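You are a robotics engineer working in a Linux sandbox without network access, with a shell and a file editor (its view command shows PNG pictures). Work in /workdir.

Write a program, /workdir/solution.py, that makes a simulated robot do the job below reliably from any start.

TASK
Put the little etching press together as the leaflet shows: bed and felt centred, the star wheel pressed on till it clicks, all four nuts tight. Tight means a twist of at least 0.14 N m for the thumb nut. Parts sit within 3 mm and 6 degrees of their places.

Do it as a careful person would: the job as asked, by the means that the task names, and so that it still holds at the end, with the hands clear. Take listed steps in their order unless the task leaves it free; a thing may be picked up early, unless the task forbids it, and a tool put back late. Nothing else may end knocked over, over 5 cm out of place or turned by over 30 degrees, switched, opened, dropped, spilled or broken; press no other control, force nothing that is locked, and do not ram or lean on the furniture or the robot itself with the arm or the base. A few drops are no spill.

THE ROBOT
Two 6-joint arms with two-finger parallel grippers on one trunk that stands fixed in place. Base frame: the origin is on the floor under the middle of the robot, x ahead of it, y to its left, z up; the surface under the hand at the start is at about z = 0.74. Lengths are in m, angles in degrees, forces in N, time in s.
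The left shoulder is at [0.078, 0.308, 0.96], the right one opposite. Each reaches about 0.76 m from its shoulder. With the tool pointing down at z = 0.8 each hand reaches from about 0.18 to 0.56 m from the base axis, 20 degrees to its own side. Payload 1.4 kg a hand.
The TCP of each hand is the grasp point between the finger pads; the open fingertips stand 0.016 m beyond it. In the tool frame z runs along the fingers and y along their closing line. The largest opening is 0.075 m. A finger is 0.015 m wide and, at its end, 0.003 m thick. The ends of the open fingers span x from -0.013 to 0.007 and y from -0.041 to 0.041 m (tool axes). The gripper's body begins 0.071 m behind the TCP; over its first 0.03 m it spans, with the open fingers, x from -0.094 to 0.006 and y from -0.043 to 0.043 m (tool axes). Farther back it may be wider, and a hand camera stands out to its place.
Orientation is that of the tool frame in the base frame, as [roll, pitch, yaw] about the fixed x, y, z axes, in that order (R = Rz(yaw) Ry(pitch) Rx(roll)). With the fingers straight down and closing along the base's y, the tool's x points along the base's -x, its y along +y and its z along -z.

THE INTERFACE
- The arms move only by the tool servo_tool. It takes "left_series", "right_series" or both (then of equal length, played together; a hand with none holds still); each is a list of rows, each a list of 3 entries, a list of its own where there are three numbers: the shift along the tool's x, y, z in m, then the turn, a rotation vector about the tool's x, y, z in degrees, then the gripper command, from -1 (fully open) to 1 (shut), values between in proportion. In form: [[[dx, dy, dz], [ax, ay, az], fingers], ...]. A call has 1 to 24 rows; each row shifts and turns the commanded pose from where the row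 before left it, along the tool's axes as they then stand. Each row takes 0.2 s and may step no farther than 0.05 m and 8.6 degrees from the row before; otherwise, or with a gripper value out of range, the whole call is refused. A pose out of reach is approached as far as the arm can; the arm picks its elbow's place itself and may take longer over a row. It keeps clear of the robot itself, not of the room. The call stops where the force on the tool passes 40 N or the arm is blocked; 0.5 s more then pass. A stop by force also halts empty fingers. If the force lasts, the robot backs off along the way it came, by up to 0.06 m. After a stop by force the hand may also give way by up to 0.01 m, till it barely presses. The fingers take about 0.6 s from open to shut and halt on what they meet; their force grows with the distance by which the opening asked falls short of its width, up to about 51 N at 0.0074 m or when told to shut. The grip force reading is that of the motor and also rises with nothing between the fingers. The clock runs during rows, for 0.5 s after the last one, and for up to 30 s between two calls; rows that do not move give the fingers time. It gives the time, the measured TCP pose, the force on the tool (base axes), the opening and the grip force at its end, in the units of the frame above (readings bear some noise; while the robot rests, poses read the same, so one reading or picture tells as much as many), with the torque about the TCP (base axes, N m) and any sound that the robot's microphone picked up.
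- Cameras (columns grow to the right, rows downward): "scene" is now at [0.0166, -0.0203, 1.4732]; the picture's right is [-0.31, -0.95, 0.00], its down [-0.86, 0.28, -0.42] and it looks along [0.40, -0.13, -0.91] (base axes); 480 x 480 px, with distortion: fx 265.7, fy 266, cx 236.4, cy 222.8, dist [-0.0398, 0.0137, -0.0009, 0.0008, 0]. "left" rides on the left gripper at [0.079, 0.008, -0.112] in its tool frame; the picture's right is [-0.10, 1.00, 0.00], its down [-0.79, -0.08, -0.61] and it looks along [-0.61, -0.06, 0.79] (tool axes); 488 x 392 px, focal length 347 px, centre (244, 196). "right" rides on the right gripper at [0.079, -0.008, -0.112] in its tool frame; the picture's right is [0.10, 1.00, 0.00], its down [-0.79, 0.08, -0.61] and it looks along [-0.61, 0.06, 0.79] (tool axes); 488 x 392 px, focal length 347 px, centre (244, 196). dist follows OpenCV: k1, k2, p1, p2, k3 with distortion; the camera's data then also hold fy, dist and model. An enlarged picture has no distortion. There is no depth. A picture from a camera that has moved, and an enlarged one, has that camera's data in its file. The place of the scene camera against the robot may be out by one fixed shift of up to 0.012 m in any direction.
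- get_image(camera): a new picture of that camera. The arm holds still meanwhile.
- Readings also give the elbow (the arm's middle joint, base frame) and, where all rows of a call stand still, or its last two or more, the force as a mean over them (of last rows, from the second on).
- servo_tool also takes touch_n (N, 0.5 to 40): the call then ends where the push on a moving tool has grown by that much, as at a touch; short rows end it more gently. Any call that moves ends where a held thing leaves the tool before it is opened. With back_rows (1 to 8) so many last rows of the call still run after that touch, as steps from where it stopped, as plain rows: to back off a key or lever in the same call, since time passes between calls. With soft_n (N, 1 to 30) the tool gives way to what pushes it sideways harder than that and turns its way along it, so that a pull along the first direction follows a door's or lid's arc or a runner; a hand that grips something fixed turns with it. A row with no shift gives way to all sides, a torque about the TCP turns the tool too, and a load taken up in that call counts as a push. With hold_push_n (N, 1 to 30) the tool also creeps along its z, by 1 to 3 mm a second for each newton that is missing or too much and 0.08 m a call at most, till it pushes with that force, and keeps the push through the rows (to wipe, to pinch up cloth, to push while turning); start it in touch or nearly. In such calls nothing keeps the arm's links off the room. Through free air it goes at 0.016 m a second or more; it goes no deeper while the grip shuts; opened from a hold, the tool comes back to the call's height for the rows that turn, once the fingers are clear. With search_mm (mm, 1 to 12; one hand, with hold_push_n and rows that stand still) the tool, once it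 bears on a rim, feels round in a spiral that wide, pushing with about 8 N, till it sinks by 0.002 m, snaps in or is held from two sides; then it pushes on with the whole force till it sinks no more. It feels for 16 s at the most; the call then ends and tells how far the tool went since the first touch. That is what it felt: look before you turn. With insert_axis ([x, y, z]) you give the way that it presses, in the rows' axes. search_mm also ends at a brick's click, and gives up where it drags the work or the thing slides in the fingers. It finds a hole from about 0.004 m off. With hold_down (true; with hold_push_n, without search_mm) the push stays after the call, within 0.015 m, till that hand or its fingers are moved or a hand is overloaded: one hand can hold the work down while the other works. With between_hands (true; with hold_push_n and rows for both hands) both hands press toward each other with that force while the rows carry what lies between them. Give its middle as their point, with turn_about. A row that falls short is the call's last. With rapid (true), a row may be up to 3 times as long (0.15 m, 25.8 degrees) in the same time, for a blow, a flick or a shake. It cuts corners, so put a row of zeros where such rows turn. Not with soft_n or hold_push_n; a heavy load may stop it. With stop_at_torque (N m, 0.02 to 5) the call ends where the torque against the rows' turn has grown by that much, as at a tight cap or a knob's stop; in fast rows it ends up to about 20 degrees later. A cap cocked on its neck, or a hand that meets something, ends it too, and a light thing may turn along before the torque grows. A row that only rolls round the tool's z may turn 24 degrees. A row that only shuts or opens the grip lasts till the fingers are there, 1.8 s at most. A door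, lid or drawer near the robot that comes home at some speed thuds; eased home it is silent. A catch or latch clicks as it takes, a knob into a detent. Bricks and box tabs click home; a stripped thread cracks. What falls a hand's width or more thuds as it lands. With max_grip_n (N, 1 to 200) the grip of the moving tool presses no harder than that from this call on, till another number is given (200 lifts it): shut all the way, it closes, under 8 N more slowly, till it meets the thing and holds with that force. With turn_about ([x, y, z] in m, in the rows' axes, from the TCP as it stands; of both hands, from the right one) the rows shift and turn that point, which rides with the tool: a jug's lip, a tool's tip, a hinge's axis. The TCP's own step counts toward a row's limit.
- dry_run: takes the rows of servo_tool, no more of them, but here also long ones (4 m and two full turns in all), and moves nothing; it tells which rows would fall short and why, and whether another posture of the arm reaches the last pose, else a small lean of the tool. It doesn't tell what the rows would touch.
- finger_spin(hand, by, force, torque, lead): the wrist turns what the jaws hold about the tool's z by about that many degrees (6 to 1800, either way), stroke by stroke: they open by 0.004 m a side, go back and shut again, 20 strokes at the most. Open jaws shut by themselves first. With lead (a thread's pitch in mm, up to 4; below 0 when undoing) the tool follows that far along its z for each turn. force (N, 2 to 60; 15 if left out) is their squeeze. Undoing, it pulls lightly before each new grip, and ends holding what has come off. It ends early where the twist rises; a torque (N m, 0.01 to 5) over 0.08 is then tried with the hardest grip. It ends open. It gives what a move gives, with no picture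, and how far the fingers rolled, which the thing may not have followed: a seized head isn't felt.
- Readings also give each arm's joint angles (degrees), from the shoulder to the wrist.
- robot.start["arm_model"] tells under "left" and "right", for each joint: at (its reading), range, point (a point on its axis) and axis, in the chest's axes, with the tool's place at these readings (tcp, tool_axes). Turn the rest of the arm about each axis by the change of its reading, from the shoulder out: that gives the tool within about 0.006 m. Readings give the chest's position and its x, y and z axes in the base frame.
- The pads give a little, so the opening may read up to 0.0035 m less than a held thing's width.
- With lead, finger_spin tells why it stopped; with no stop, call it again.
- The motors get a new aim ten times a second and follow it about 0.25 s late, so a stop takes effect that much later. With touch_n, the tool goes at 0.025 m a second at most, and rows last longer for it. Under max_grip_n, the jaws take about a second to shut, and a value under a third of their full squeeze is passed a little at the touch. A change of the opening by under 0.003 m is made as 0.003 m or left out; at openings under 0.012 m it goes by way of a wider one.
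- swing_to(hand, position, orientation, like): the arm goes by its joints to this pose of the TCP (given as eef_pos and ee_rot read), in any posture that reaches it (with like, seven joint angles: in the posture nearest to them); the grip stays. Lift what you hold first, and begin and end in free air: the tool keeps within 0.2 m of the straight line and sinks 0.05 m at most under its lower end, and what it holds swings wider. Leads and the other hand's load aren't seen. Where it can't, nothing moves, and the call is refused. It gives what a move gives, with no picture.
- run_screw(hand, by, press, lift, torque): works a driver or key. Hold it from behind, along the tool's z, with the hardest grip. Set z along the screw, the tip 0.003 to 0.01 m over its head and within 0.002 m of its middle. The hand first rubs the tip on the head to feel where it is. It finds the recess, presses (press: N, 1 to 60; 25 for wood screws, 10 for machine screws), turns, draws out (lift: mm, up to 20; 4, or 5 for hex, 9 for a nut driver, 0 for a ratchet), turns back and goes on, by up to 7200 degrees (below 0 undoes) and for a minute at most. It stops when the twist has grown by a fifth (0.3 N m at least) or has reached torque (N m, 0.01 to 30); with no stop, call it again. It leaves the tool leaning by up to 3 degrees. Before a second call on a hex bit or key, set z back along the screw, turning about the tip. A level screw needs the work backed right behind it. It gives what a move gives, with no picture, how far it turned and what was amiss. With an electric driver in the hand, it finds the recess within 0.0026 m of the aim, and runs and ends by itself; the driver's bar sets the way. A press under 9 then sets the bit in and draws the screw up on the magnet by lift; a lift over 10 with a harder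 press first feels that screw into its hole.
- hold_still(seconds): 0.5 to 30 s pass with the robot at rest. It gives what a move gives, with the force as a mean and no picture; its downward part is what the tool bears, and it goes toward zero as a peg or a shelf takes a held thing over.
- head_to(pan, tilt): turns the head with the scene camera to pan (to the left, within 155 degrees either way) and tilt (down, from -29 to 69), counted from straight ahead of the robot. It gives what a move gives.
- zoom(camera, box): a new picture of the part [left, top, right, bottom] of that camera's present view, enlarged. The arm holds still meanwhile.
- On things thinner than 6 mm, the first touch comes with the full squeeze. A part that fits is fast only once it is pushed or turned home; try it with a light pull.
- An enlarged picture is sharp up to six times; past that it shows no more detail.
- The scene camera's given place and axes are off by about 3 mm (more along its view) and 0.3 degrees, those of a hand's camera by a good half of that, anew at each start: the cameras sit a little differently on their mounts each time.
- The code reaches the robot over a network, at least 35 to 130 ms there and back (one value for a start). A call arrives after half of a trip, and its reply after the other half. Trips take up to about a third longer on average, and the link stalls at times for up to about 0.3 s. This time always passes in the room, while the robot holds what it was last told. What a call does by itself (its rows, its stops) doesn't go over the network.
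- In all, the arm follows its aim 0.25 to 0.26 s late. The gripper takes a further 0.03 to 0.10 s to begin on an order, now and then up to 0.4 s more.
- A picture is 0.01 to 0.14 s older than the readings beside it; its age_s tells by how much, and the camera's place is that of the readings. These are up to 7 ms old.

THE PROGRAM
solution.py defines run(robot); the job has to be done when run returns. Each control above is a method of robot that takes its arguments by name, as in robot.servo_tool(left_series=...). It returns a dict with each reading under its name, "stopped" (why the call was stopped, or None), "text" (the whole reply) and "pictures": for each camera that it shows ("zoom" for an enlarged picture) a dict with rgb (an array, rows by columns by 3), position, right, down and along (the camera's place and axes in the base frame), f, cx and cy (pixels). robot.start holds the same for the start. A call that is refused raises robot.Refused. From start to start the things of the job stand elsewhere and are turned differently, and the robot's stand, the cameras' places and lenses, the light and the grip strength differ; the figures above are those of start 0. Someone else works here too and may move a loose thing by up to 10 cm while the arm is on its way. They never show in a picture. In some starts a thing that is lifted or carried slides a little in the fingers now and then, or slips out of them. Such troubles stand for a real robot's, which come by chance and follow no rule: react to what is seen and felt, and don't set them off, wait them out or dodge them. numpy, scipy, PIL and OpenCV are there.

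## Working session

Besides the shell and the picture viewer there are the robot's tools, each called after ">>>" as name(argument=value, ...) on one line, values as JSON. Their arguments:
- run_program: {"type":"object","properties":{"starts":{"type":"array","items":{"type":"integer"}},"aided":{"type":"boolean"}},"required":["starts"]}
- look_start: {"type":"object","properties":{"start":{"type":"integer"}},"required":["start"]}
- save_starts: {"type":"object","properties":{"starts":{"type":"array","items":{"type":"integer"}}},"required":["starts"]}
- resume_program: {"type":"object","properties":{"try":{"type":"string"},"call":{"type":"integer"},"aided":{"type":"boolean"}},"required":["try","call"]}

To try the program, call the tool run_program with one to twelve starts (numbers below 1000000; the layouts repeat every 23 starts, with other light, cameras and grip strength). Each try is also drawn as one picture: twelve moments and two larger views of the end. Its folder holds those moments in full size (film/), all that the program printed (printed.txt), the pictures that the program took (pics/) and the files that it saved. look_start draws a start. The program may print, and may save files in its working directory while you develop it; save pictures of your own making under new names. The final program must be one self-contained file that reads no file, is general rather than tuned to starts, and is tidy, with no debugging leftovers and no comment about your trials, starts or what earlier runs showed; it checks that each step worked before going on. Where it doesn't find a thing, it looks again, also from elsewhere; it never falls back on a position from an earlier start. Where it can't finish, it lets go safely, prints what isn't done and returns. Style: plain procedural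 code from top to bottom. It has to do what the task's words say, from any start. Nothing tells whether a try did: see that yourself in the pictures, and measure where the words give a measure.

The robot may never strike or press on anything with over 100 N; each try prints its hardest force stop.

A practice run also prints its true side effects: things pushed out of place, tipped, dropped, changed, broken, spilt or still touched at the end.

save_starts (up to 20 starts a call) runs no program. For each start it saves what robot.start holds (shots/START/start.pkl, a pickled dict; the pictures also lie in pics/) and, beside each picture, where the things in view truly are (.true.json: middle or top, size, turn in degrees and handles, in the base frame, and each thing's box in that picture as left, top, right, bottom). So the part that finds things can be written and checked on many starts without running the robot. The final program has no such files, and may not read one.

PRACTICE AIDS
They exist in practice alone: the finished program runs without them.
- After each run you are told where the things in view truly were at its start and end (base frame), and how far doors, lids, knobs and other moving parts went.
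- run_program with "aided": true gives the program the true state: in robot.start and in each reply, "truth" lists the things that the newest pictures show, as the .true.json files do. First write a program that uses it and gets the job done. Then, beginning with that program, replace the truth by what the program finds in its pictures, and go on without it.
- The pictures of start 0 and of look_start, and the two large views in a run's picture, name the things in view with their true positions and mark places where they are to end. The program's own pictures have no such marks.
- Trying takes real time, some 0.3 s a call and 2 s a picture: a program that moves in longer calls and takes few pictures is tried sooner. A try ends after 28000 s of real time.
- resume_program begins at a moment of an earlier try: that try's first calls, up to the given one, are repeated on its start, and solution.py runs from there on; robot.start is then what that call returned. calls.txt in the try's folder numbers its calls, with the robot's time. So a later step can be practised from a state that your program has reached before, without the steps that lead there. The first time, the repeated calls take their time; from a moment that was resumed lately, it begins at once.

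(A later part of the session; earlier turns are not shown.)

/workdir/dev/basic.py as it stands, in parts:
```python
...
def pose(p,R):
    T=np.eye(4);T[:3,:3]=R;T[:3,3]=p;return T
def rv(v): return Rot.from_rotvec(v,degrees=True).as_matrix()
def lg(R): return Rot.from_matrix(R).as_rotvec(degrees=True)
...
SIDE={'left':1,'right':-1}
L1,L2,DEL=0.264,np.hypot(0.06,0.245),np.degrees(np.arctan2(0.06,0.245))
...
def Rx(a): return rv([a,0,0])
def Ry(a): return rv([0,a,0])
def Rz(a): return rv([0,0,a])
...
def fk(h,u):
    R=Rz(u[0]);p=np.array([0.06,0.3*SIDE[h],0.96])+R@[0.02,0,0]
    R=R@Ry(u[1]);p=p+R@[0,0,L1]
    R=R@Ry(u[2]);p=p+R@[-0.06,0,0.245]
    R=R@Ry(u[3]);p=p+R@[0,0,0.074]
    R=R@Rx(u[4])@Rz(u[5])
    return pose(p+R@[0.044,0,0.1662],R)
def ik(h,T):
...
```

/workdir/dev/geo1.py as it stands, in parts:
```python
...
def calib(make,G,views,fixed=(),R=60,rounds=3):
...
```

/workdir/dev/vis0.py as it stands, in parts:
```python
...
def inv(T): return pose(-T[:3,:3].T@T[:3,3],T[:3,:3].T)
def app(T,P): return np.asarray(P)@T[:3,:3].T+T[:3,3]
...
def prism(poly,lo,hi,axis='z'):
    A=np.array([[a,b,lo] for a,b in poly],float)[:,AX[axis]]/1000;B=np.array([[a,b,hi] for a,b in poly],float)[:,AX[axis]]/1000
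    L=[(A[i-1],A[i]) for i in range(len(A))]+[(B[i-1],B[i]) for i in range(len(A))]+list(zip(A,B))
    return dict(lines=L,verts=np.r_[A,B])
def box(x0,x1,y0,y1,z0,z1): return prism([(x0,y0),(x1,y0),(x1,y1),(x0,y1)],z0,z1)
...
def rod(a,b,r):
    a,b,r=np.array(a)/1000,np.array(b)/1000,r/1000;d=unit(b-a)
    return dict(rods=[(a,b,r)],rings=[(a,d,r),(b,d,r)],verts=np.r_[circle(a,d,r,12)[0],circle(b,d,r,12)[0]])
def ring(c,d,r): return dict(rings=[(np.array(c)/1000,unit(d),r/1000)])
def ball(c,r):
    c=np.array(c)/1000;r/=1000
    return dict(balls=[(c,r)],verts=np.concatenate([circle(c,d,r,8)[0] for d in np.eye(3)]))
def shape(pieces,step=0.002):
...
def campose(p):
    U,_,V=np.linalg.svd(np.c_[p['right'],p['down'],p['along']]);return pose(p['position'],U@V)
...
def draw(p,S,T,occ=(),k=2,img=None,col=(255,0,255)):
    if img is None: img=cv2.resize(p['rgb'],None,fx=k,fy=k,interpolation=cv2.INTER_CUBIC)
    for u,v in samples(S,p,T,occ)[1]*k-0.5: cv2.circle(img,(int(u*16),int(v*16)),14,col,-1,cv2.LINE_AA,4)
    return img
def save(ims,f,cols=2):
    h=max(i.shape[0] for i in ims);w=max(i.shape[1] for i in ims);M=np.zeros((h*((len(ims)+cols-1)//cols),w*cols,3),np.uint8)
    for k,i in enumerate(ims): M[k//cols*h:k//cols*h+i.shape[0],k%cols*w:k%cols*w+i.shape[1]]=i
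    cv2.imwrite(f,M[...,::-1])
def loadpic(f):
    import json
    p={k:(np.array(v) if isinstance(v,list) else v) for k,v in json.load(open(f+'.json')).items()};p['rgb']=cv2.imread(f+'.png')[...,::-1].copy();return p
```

View /tmp/b.png

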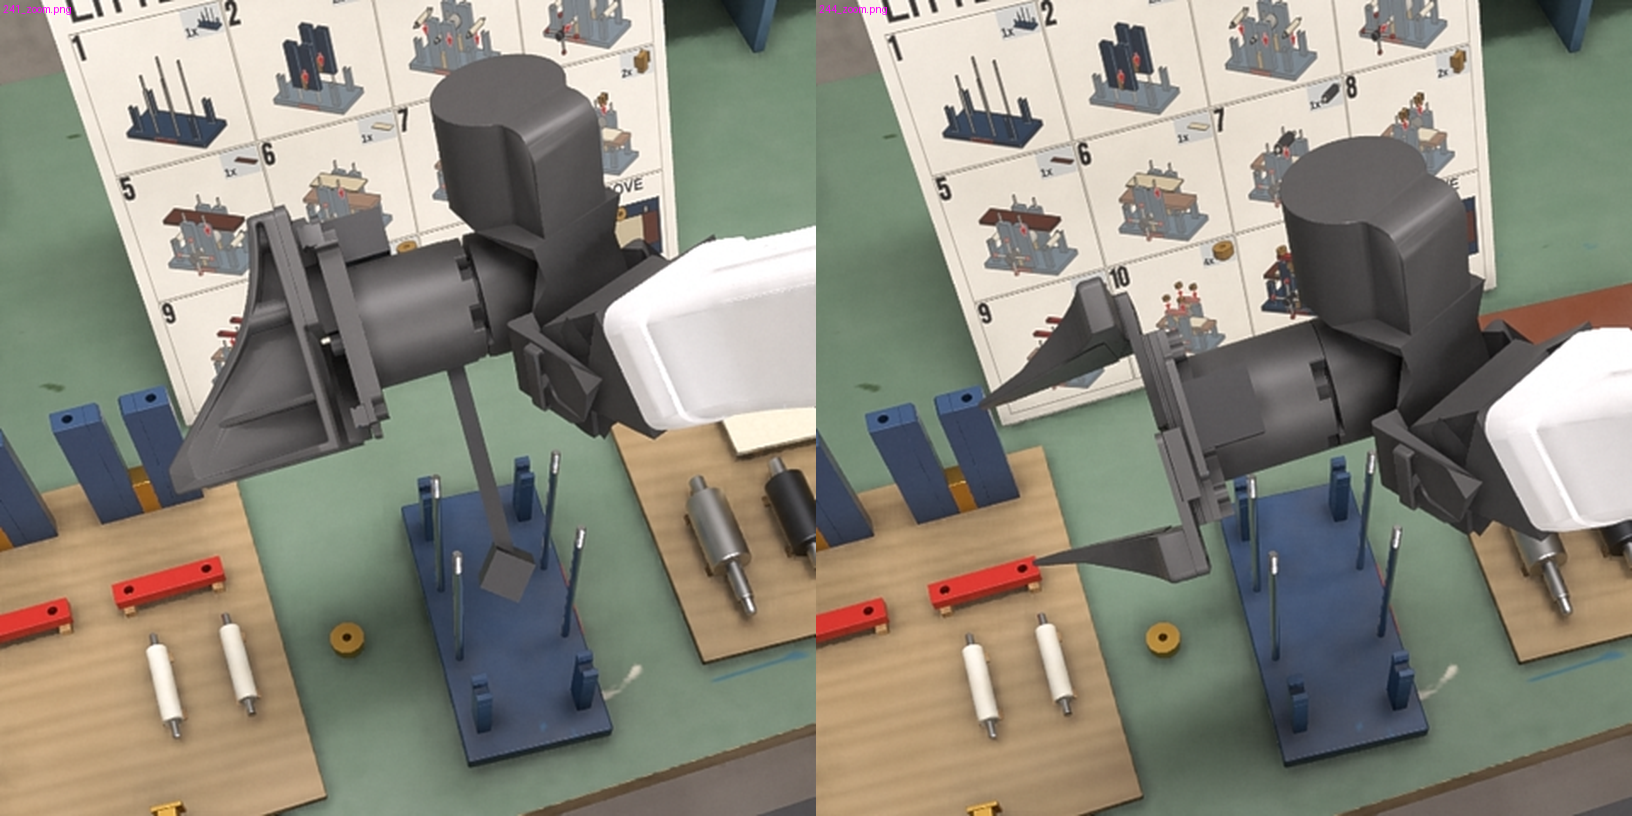

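```bash
cd /workdir; cat > dev/cal2.py <<'E'
import sys,pickle;sys.path.insert(0,'/workdir/dev')
from vis0 import *
from scipy.optimize import least_squares
def chain(h,u):
    O=[];A=[]
    p=np.array([0.06,0.3*SIDE[h],0.96]);O.append(p);A.append([0,0,1.])
    R=Rz(u[0]);p=p+R@[0.02,0,0];O.append(p);A.append(R[:,1])
    R=R@Ry(u[1]);p=p+R@[0,0,L1];O.append(p);A.append(R[:,1])
    R=R@Ry(u[2]);p=p+R@[-0.06,0,0.245];O.append(p);A.append(R[:,1])
    R=R@Ry(u[3]);p=p+R@[0,0,0.074];O.append(p);A.append(R[:,0]);R4=R
    R=R@Rx(u[4]);O.append(p);A.append(R[:,2]);R=R@Rz(u[5])
    return np.array(O),np.array(A),pose(p+R@[0.044,0,0.1662],R),R4
def grav(h,u):
    O,A,T,R4=chain(h,u)
    M=[(1,1.2,(O[1]+O[2])/2),(2,0.9,(O[2]+O[3])/2),(3,0.45,O[3]*.3+O[4]*.7-R4[:,0]*.04),(4,0.4,O[4]),(5,0.65,app(T,[-0.044,0,-0.09]))]
    return np.array([sum(np.cross(c-O[i],[0,0,-9.81*m])@A[i] for k,m,c in M if k>=i) for i in range(6)])
if __name__=='__main__':
  out=pickle.load(open('/tmp/cal1.pkl','rb'))
  import matplotlib
E
cat > dev/cal3.py <<'E'
import sys;sys.path.insert(0,'/workdir/dev')
from cal2 import *
out=pickle.load(open('/tmp/cal1.pkl','rb'))
for s in out:
  for h in ('right','left'):
    D=[d for d in out[s] if d['h']==h and d['score']>0.6]
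    U=np.array([ik(h,d['Tr'])[0] for d in D]);tau=np.array([grav(h,u) for u in U]);dr=np.sign(U-np.array([d['u0'] for d in D]))
    if s==0 and h=='right': print(tau.mean(0),tau.std(0))
    for name in ('off','off+sag','off+sag+sign','all'):
        def model(x):
            dq=x[:6]+0*U
            if 'sag' in name or name=='all': dq=dq+x[6:12]*tau
            if 'sign' in name or name=='all': dq=dq+x[12:18]*np.tanh(tau/0.1)
            if name=='all': dq=dq+x[18:24]*dr
            return dq
        def E(x):
            dq=model(x);M=pose(x[24:27]/1000,rv(x[27:30]));B=pose([x[30]/1000,x[31]/1000,0],Rz(x[32]))
            c=np.array([.45,0,0]);B=pose(c,np.eye(3))@B@pose(-c,np.eye(3))
            def e(A,B): return np.r_[(B[:3,3]-A[:3,3])*1000,lg(B[:3,:3]@A[:3,:3].T)]
            return np.array([e(fk(h,u+q)@d['X']@M@inv(d['X']),B@d['Tt']) for u,q,d in zip(U,dq,D)])
        f=lambda x:np.r_[(E(x)/[.5,.5,.5,.1,.1,.1]).ravel(),x[:24]/5,x[24:27]/2,x[27:30]/.2,x[30:]/.3]
        x=least_squares(f,np.zeros(33),loss='soft_l1',max_nfev=12).x
        print(s,h,name,'res',(np.median(np.abs(E(x)),0)*1.48).round(2))
        if name in('off+sag','all'): print('   a',x[:6].round(2),'b',x[6:12].round(2),'c',x[12:18].round(2),'d',x[18:24].round(2),'\n   cam',x[24:30].round(2),x[30:].round(2))
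E
time OMP_NUM_THREADS=1 python3 dev/cal3.py
```

```text
[0.     4.9178 5.0972 0.3433 0.0437 0.    ] [0.     1.9787 0.3375 0.3137 0.138  0.    ]
0 right off res [0.92 0.98 1.26 0.27 0.3  0.21]
0 right off+sag res [0.64 0.9  1.05 0.35 0.18 0.2 ]
   a [-0.46  0.25 -3.47  2.36 -0.16 -0.39] b [-0.    0.03  0.63  0.19  1.2   0.  ] c [ 0. -0. -0.  0. -0.  0.] d [-0.  0. -0.  0. -0. -0.] 
   cam [-1.12  1.58  2.09  0.22 -0.09 -0.04] [-5.33 -2.46 -0.5 ]
0 right off+sag+sign res [0.56 0.94 0.95 0.24 0.16 0.21]
0 right all res [0.55 0.75 1.01 0.25 0.15 0.19]
   a [-0.06 -0.15 -1.17  1.93 -0.11 -0.27] b [-0.    0.    0.49  0.06 -1.18  0.  ] c [-0.    0.46 -1.17  0.18  0.4  -0.  ] d [-0.11  0.01 -0.02 -0.01 -0.05 -0.03] 
   cam [-0.98  2.32  0.95  0.25 -0.1  -0.05] [-7.7  -0.29 -0.21]
0 left off res [0.89 1.33 1.93 0.27 0.14 0.24]
0 left off+sag res [1.19 1.83 2.47 0.41 0.21 0.23]
   a [ 1.59  2.55 -0.23  3.46 -0.32  1.79] b [-0.   -0.   -0.23  1.01 -0.27  0.  ] c [-0. -0.  0. -0.  0.  0.] d [ 0.  0.  0.  0. -0. -0.] 
   cam [ 0.73  0.11  1.11 -0.03  0.15  0.27] [-1.85  1.    0.69]
0 left off+sag+sign res [6.69 2.47 6.04 0.33 0.29 0.26]
0 left all res [16.48  1.84  3.49  1.33  0.24  0.19]
   a [ 0.68  0.08  0.05  0.76 -0.25  0.62] b [ 0.    0.1   0.27  0.51  0.02 -0.  ] c [-0.    0.08  0.05  0.76  0.08 -0.  ] d [-0.03 -0.13 -0.04  0.04 -0.09 -0.06] 
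   cam [ 0.16  0.09 -0.07  0.1  -0.16  0.22] [-0.17 -0.06  0.61]
7 right off res [1.06 1.42 1.47 0.23 0.32 0.14]
7 right off+sag res [1.82 3.95 2.5  0.27 0.7  0.2 ]
   a [-0.06  3.96 -0.26  3.32  1.79  1.17] b [ 0.   -0.17 -0.29  1.88 -0.57 -0.  ] c [ 0.  0.  0. -0.  0.  0.] d [-0. -0. -0. -0.  0. -0.] 
   cam [ 0.18  0.6   0.99  0.17 -0.34  0.42] [-1.75 -1.02 -1.81]
7 right off+sag+sign res [1.36 2.96 1.87 0.44 0.7  0.16]
7 right all res [1.19 1.71 0.96 0.24 0.33 0.21]
   a [-0.44  1.73 -1.11  4.26  1.53  0.84] b [-0.   -0.18  0.18 -0.85 -0.89 -0.  ] c [-0.    1.73 -1.11  0.66 -0.09 -0.  ] d [-0.14 -0.02  0.09  0.04 -0.1  -0.06] 
   cam [ 0.49 -0.36  2.68  0.04 -0.07 -0.14] [-5.16 -3.47 -1.26]
7 left off res [1.05 0.92 1.41 0.16 0.2  0.24]
7 left off+sag res [1.12 0.99 1.41 0.17 0.18 0.22]
   a [ 0.66  0.09  0.06  0.71  0.83 -1.3 ] b [-0.    0.01  0.06  0.11  0.48 -0.  ] c [0. 0. 0. 0. 0. 0.] d [-0.  0.  0.  0. -0.  0.] 
   cam [-0.22  0.29  0.63  0.01  0.17  0.11] [-0.    0.04 -0.48]
7 left off+sag+sign res [1.14 0.92 1.37 0.15 0.17 0.24]
7 left all res [0.84 0.46 1.04 0.16 0.19 0.14]
   a [ 0.67  0.05 -0.25  0.35  0.84 -1.33] b [-0.    0.03  0.13 -0.01 -0.69  0.  ] c [ 0.    0.05 -0.25  0.38  0.14 -0.  ] d [-0.13 -0.03  0.06  0.04 -0.1  -0.05] 
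   cam [-0.43  0.59 -0.53  0.02  0.18  0.11] [ 0.04  0.   -0.45]
11 right off res [2.36 3.3  3.57 0.21 0.52 0.19]
11 right off+sag res [4.42 4.99 5.34 0.67 0.59 0.21]
   a [-2.24  1.9  -0.02  4.27 -1.84  2.22] b [-0.    0.13 -0.51  2.6   0.21  0.  ] c [ 0. -0. -0. -0.  0.  0.] d [-0.  0. -0.  0. -0.  0.] 
   cam [ 0.29  0.35  0.73  0.21 -0.9   1.05] [-1.39 -0.42 -2.14]
11 right off+sag+sign res [3.79 3.86 2.45 0.49 0.57 0.19]
11 right all res [5.16 4.16 7.26 0.25 0.78 0.24]
   a [-2.18  1.12 -0.08  2.4  -1.8   1.78] b [-0.    0.19 -0.5   1.5   0.01  0.  ] c [-0.    1.12 -0.08  2.4   0.14 -0.  ] d [-0.22 -0.41 -0.09  0.17 -0.17 -0.04] 
   cam [ 0.18  0.09  0.41  0.24 -0.73  1.04] [-0.94 -0.19 -1.59]
11 left off res [0.81 1.23 1.41 0.3  0.25 0.19]
11 left off+sag res [1.21 1.31 1.4  0.21 0.3  0.19]
   a [ 0.63  1.88 -0.34  2.94 -0.19 -1.33] b [-0.   -0.05 -0.28  0.86  0.67 -0.  ] c [ 0.  0.  0.  0.  0. -0.] d [ 0. -0.  0.  0.  0. -0.] 
   cam [-0.2   0.06  0.47  0.04  0.37 -0.26] [-1.53  1.02  0.12]
11 left off+sag+sign res [1.06 1.32 1.47 0.18 0.27 0.19]
11 left all res [1.14 1.29 1.82 0.18 0.32 0.18]
   a [ 0.6   0.51 -0.12  1.47 -0.14 -1.05] b [-0.    0.1  -0.4   0.97  0.01  0.  ] c [ 0.    0.51 -0.12  1.47  0.1   0.  ] d [-0.16 -0.13  0.15  0.08 -0.1  -0.12] 
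   cam [-0.15  0.15  0.06  0.07  0.47 -0.45] [-0.41  0.25 -0.15]
real	0m54.488s
user	0m54.215s
sys	0m0.120s
```

```bash
cd /workdir; cat > dev/cal3.py <<'E'
import sys;sys.path.insert(0,'/workdir/dev')
from cal2 import *
out=pickle.load(open('/tmp/cal1.pkl','rb'))
def e6(A,B): return np.r_[(B[:3,3]-A[:3,3])*1000,lg(B[:3,:3]@A[:3,:3].T)]
def tw(ax,o,c): return np.r_[np.cross(ax,c-o)*1000*np.pi/180,ax]
for s in out:
  tr,_=pickle.load(open(f'runs/006_start{s}/log.pkl','rb'));c=np.array(tr['centre'])
  for h in ('right','left'):
    D=[d for d in out[s] if d['h']==h and d['score']>0.65]
    U=np.array([ik(h,d['Tr'])[0] for d in D]);tau=np.array([grav(h,u) for u in U]);dr=np.sign(U-np.array([d['u0'] for d in D]))
    for name in ('off','off sag','off sag sign','off sag dir','off sag sign dir', 'off sag sign dir geo'):
        x=None
        for it in range(3):
            Js=[];ys=[]
            for d,u,t,r in zip(D,U,tau,dr):
                F=np.concatenate([np.diag(v) for k,v in (('off',np.ones(6)),('sag',t),('sign',np.tanh(t/0.05)),('dir',r)) if k in name],axis=1)
                dq=F@x[:F.shape[1]] if x is not None else np.zeros(6)
                O,A,T,_=chain(h,u+dq);Jq=np.array([tw(a,o,c) for o,a in zip(O,A)]).T
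                C=T@d['X'];Jc=np.c_[np.r_[C[:3,:3],np.zeros((3,3))],np.array([tw(a,C[:3,3],c) for a in C[:3,:3].T]).T]
                Jb=np.eye(6)[:,[0,1,5]]
                G=d['Tt']@inv(T);y=np.r_[(app(G,c)-c)*1000,lg(G[:3,:3])]+Jq@dq
                Js.append(np.c_[Jq@F,Jc,Jb]);ys.append(y)
                if 'geo' in name: Js[-1]=np.c_[Js[-1],np.eye(6)[:,[2,3,4]]]
            J=np.concatenate(Js);y=np.concatenate(ys);sg=np.tile([.5,.5,.5,.15,.15,.15],len(D));n=F.shape[1]
            pr=np.r_[np.full(n,3.),[2]*3,[.2]*3,[.4,.4,.3],[5,1,1][:3*('geo' in name)]];w=np.ones(len(y))
            for k in range(6):
                W=w/sg**2;x=np.linalg.solve(J.T@(J*W[:,None])+np.diag(1/pr**2),J.T@(y*W));r=y-J@x;w=1/(1+(r/sg/2)**2)
        print(s,h,f'{name:22s}',(np.median(np.abs(r.reshape(-1,6)),0)*1.48).round(2))
        if name.endswith('sign dir'): print(x[:n].reshape(-1,6).round(2),x[n:].round(2))
E
time OMP_NUM_THREADS=1 python3 dev/cal3.py
```

```text
0 right off                    [1.32 0.86 1.65 0.34 0.24 0.19]
0 right off sag                [0.85 1.03 0.8  0.3  0.19 0.21]
0 right off sag sign           [0.78 1.07 0.85 0.29 0.19 0.21]
0 right off sag dir            [0.68 0.73 0.8  0.33 0.14 0.18]
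0 right off sag sign dir       [0.58 0.95 0.86 0.31 0.15 0.19]
[[-0.65  0.87 -2.02  2.54 -0.21 -0.48]
 [ 0.   -0.09  0.52 -0.05  0.35  0.  ]
 [ 0.    0.87 -2.02  0.12  0.06  0.  ]
 [-0.13  0.03  0.03 -0.   -0.06 -0.03]] [-1.11  1.05  3.76  0.22 -0.1  -0.06  1.88  0.65  0.54]
0 right off sag sign dir geo   [0.67 0.61 0.82 0.22 0.1  0.17]
0 left off                    [1.38 1.02 2.08 0.42 0.15 0.22]
0 left off sag                [1.17 0.93 0.84 0.54 0.11 0.22]
0 left off sag sign           [0.99 0.94 0.85 0.56 0.12 0.23]
0 left off sag dir            [0.76 0.83 0.98 0.41 0.07 0.18]
0 left off sag sign dir       [0.76 0.85 0.96 0.41 0.07 0.18]
[[ 1.77  1.41 -1.34  1.97 -0.04  2.25]
 [ 0.   -0.04  0.24  0.42 -1.   -0.  ]
 [ 0.    1.41 -1.34  1.97 -0.   -0.  ]
 [-0.13 -0.02  0.06 -0.01 -0.09 -0.12]] [ 0.14  0.19  1.39 -0.18  0.25  0.2   0.46 -0.49 -0.48]
0 left off sag sign dir geo   [0.74 0.77 0.7  0.25 0.12 0.1 ]
7 right off                    [2.56 2.39 4.65 0.27 0.28 0.15]
7 right off sag                [1.06 1.47 1.18 0.32 0.41 0.16]
7 right off sag sign           [1.02 1.62 1.1  0.3  0.42 0.17]
7 right off sag dir            [0.69 1.64 0.88 0.41 0.39 0.25]
7 right off sag sign dir       [0.67 1.24 0.95 0.4  0.37 0.26]
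[[-0.33  2.27 -2.35  5.48  1.34  0.48]
 [ 0.   -0.21  0.29 -0.31 -1.93  0.  ]
 [ 0.    2.27 -2.35 -0.02  0.13  0.  ]
 [-0.15 -0.03  0.03 -0.03 -0.04 -0.06]] [ 0.62 -2.29  5.73  0.1  -0.18 -0.15  2.89  1.03  0.79]
7 right off sag sign dir geo   [0.73 0.99 0.74 0.29 0.28 0.15]
7 left off                    [1.36 1.33 0.83 0.21 0.21 0.22]
7 left off sag                [1.28 1.29 0.87 0.18 0.24 0.22]
7 left off sag sign           [1.11 1.1  0.87 0.19 0.17 0.21]
7 left off sag dir            [0.55 0.55 0.6  0.19 0.18 0.13]
7 left off sag sign dir       [0.41 0.67 0.5  0.17 0.18 0.14]
[[ 0.83  0.07 -0.24  0.34  0.98 -1.22]
 [ 0.    0.03  0.1   0.2  -0.5  -0.  ]
 [ 0.    0.07 -0.24  0.34  0.12 -0.  ]
 [-0.15 -0.04  0.04  0.01 -0.08 -0.05]] [-0.53  0.32 -0.35  0.02  0.2   0.16 -0.01 -0.09  0.44]
7 left off sag sign dir geo   [0.45 0.53 0.66 0.14 0.2  0.1 ]
11 right off                    [1.87 1.93 2.96 0.22 0.27 0.21]
11 right off sag                [1.74 1.67 1.03 0.33 0.33 0.19]
11 right off sag sign           [1.74 1.57 1.06 0.32 0.34 0.2 ]
11 right off sag dir            [1.08 0.82 0.67 0.34 0.37 0.2 ]
11 right off sag sign dir       [1.08 0.77 0.68 0.33 0.37 0.2 ]
[[-1.91  1.89 -1.28  3.05 -1.45  3.33]
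 [ 0.   -0.12 -0.02  0.32  0.58 -0.  ]
 [ 0.    1.89 -1.28  3.05 -0.03 -0.  ]
 [-0.16 -0.03  0.05  0.03 -0.07 -0.08]] [ 0.73 -3.86  5.03  0.03 -0.    0.    2.44  1.35  1.72]
11 right off sag sign dir geo   [0.83 0.71 0.55 0.23 0.26 0.2 ]
11 left off                    [1.17 1.29 1.35 0.36 0.28 0.2 ]
11 left off sag                [0.81 1.58 0.64 0.24 0.31 0.16]
11 left off sag sign           [0.83 1.57 0.65 0.24 0.31 0.16]
11 left off sag dir            [0.58 0.61 0.58 0.19 0.27 0.18]
11 left off sag sign dir       [0.53 0.7  0.6  0.2  0.25 0.18]
[[ 0.65  0.91 -1.6   1.59 -0.08 -1.61]
 [ 0.   -0.02  0.21  0.52  0.19  0.  ]
 [ 0.    0.91 -1.6   1.59  0.06  0.  ]
 [-0.18 -0.03  0.05 -0.03 -0.13 -0.09]] [ 0.66 -0.42 -0.05  0.02  0.13  0.08  1.58 -0.83  0.06]
11 left off sag sign dir geo   [0.46 0.52 0.73 0.13 0.23 0.13]
real	0m4.332s
user	0m3.964s
sys	0m0.254s
```

```bash
cd /workdir; cat > dev/geo2.py <<'E'
import sys,pickle;sys.path.insert(0,'/workdir/dev')
from geo1 import *
Z='runs/005_start0/pics/%03d_zoom';SZ='runs/003_start0/pics/%03d_zoom'
ER=pose([0.0008,-0.0018,-0.0025],np.eye(3))
def go(make,G,TW,files,fixed,R=90,hand=None,show=(0,1)):
    V=[]
    for f in files:
        p=loadpic(f);C=campose(p)
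        if '003_start0' in f: C=pose([0.0014,-0.0003,0.0073],np.eye(3))@pose(C[:3,3],rv([.49,.54,.04])@C[:3,:3])
        else:
            X=pose([0.079,0.008*SIDE[hand],-0.112],rv([-28.43,-31.37,91.77] if hand=='left' else [-30.57,-27.73,81.1]))
            u,_=ik(hand,C@inv(X));C=fk(hand,u+np.array([1.77,2.6,-1.45,4.1,-.05,2.25] if hand=='left' else [-.65,1.3,-1.4,2.6,-.2,-.48]))@X
        V.append((p,inv(C)@TW))
    G,Ts=calib(make,G,V,fixed,R=R,rounds=4);S=make(G)
    return [draw(V[i][0],S,Ts[i],k=1.3) for i in show]
def cheek(g):
    s,c,h=g['s'],g['c'],112
    P=[box(-s,s,-8,8,0,g['b'])]
    for k in (1,-1): P+=[prism([(k*s,0),(k*39,0),(k*39,h),(k*(s+c),h),(k*s,h-g['cz'])],-8,8,'y'),ring([k*28,0,h],[0,0,1],g['r'])]
    return shape(P,0.0015)
def block(g):
    return shape([box(-g['a'],g['a'],-g['b'],g['b'],-14,14),box(-10,10,g['i'],g['o'],g['z'],g['t']),box(-10,10,-g['o'],-g['i'],g['z'],g['t'])],0.001)
def nut(g):
    return shape([prism([(g['R']*np.cos(a),g['R']*np.sin(a)) for a in np.arange(12)*np.pi/6+g['ph']],-7,7),ring([0,0,7],[0,0,1],g['r'])],0.001)
def roller(g):
    P=[rod([0,0,-g['b']],[0,0,g['b']],g['R']),rod([0,0,-g['l']],[0,0,-g['b']],g['r']),rod([0,0,g['b']],[0,0,g.get('m',g['l'])],g['r'])]
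    if 'm' in g: P.append(rod([0,0,g['m']],[0,0,g['e']],g['q']))
    return shape(P,0.001)
def wheel(g):
    P=[rod([0,0,0],[0,0,32],g['R'])]
    for d in np.array([[1,0],[0,1],[-1,0],[0,-1]]):
        P+=[rod([*d*(g['R']-.3),g['z']],[*d*(52-2*g['b']+1),g['z']],g['r']),ball([*d*(52-g['b']),g['z']],g['b'])]
    return shape(P,0.001)
def bar(g): return shape([box(-39,39,-8,8,-5,5),ring([g['x'],0,5],[0,0,1],g['r']),ring([-g['x'],0,5],[0,0,1],g['r'])],0.001)
LY=lambda yaw:Rz(yaw)@Rx(90)
ims=[]
ims+=go(cheek,dict(s=6.3,c=3,cz=4,b=35,r=3.4),pose([.555,.17,.749],Rz(-90)),[Z%58,SZ%9],(),hand='left',show=(0,))
ims+=go(block,dict(a=6,b=8,i=8.8,o=11.5,z=-4,t=14),pose([.381,.218,.763],Rz(144)),[Z%62,Z%66,Z%69,Z%72],(),hand='left',show=(0,1,3))
ims+=go(nut,dict(R=12.2,r=3.3,ph=0.),pose([.297,.223,.756],Rz(25)),[Z%76,SZ%10],(),hand='left',show=(0,))
ims+=go(roller,dict(b=29,R=7,l=41,r=2.8),pose([.4,.08,.756],LY(-90)),[Z%79,SZ%9],('l',),hand='left',show=(0,))
ims+=go(roller,dict(b=29,R=15,l=47,r=6),pose([.389,-.389,.764],LY(-93)),[Z%33,Z%37,SZ%11],('l',),hand='right',show=(1,))
ims+=go(roller,dict(b=29,R=15,l=47,r=6,m=58,e=70,q=4.5),pose([.3915,-.3276,.764],LY(-93)),[Z%32,Z%36,SZ%11],('R','l'),hand='right',show=(1,))
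ims+=go(wheel,dict(R=10,z=15,b=5.5,r=2.7),pose([.321,-.507,.749],Rz(99)),[Z%41,Z%44,Z%45,SZ%11],(),hand='right',show=(0,2))
ims+=go(bar,dict(x=28,r=3.4),pose([.475,.17,.762],Rz(-90)),[SZ%9,SZ%10],(),hand='right',show=(0,))
save(ims,'/tmp/a.png',3)
E
time OMP_NUM_THREADS=1 python3 dev/geo2.py | awk 'NR%4==0'
```

```text
{'s': 6.49, 'c': 1.93, 'cz': 2.89, 'b': 35.49, 'r': 3.38} [0.84, 0.83]Traceback (most recent call last):
  File "/workdir/dev/geo2.py", line 38, in <module>
    ims+=go(block,dict(a=6,b=8,i=8.8,o=11.5,z=-4,t=14),pose([.381,.218,.763],Rz(144)),[Z%62,Z%66,Z%69,Z%72],(),hand='left',show=(0,1,3))
         ~~^^^^^^^^^^^^^^^^^^^^^^^^^^^^^^^^^^^^^^^^^^^^^^^^^^^^^^^^^^^^^^^^^^^^^^^^^^^^^^^^^^^^^^^^^^^^^^^^^^^^^^^^^^^^^^^^^^^^^^^^^^^^^
  File "/workdir/dev/geo2.py", line 8, in go
    p=loadpic(f);C=campose(p)
  File "/workdir/dev/vis0.py", line 114, in loadpic
    p={k:(np.array(v) if isinstance(v,list) else v) for k,v in json.load(open(f+'.json')).items()};p['rgb']=cv2.imread(f+'.png')[...,::-1].copy();return p
                                                                         ~~~~^^^^^^^^^^^
FileNotFoundError: [Errno 2] No such file or directory: 'runs/005_start0/pics/066_zoom.json'

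real	0m3.862s
user	0m1.906s
sys	0m0.131s
```

View /tmp/a.png

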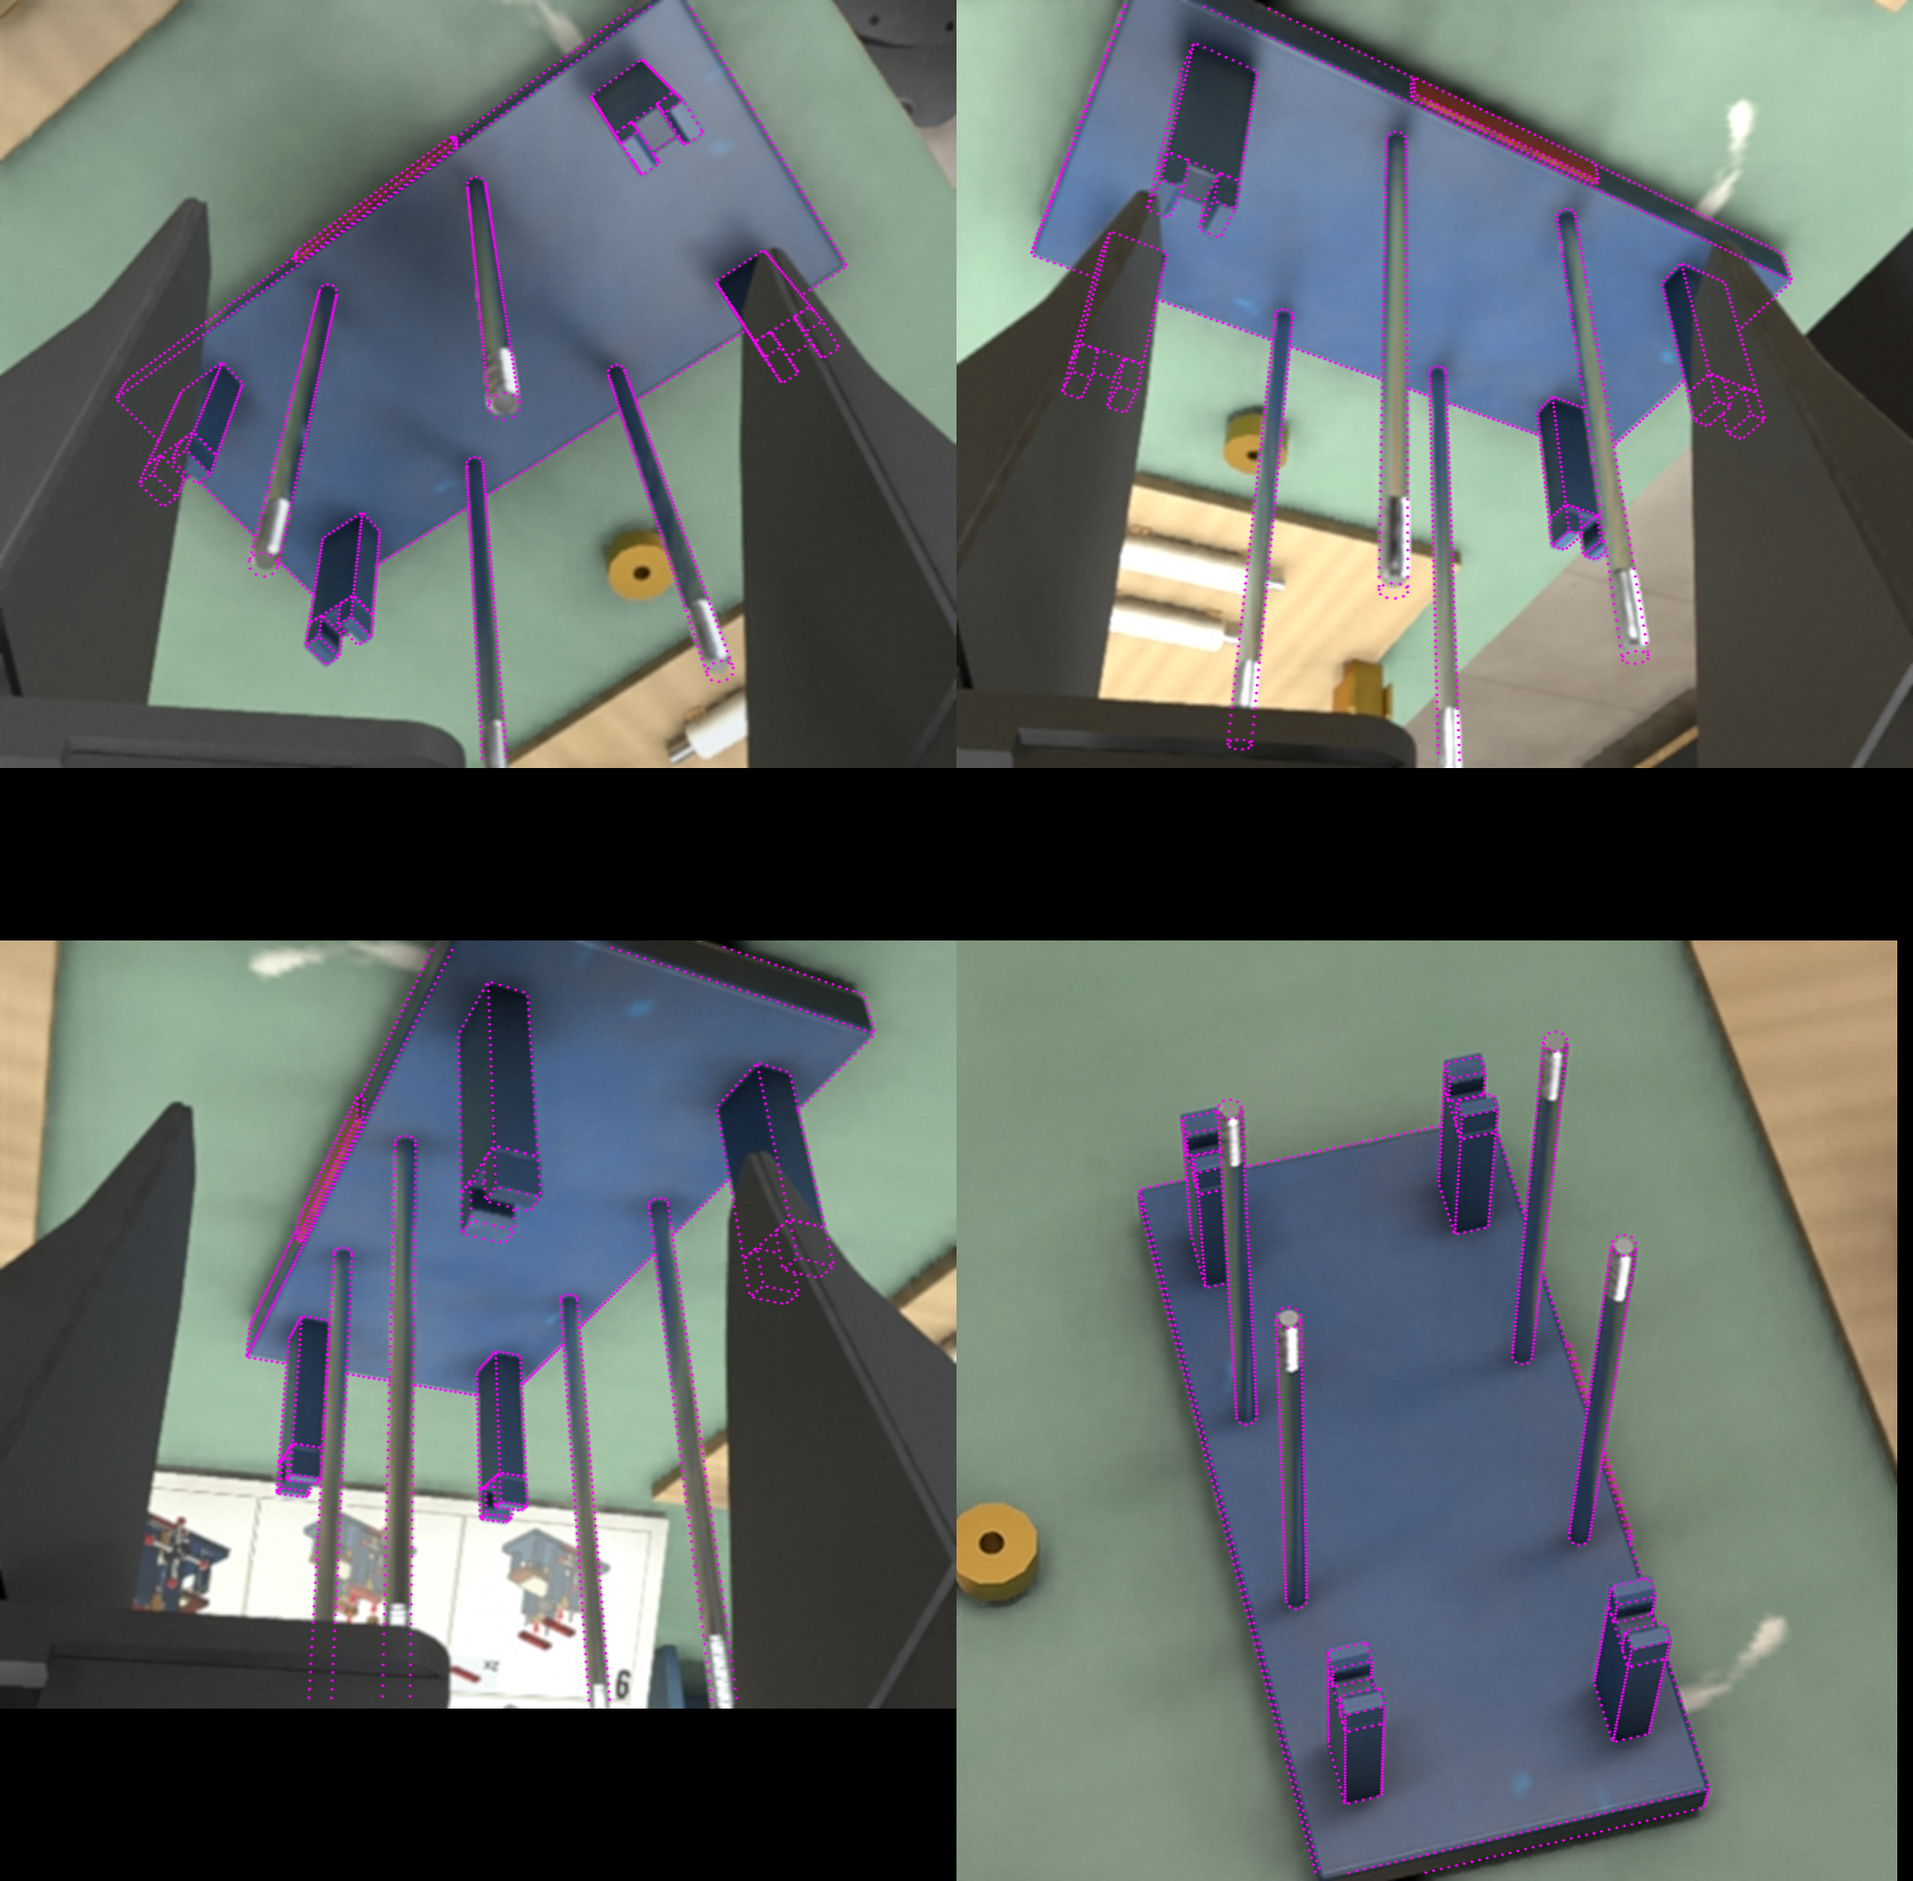

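```bash
cd /workdir; sed -i 's/Z%66/Z%65/' dev/geo2.py; rm /tmp/a.png; OMP_NUM_THREADS=1 python3 dev/geo2.py | awk 'NR%4==0'
```

```text
{'s': 6.49, 'c': 1.93, 'cz': 2.89, 'b': 35.49, 'r': 3.38} [0.84, 0.83]
{'a': 5.93, 'b': 7.95, 'i': 8.67, 'o': 11.52, 'z': -3.44, 't': 14.06} [0.68, 0.79, 0.69, 0.44]
{'R': 11.85, 'r': 3.11, 'ph': -0.0} [0.27, 0.78]
{'b': 29.03, 'R': 7.17, 'l': 41.0, 'r': 3.0} [0.84, 0.76]
{'b': 29.06, 'R': 14.46, 'l': 47.0, 'r': 5.94} [0.37, 0.82, 0.77]
{'b': 28.73, 'R': 15.0, 'l': 47.0, 'r': 5.92, 'm': 57.63, 'e': 69.74, 'q': 3.81} [0.77, 0.65, 0.78]
{'R': 10.85, 'z': 15.98, 'b': 5.78, 'r': 2.97} [0.72, 0.77, 0.63, 0.77]
{'x': 28.08, 'r': 3.36} [0.85, 0.84]
```

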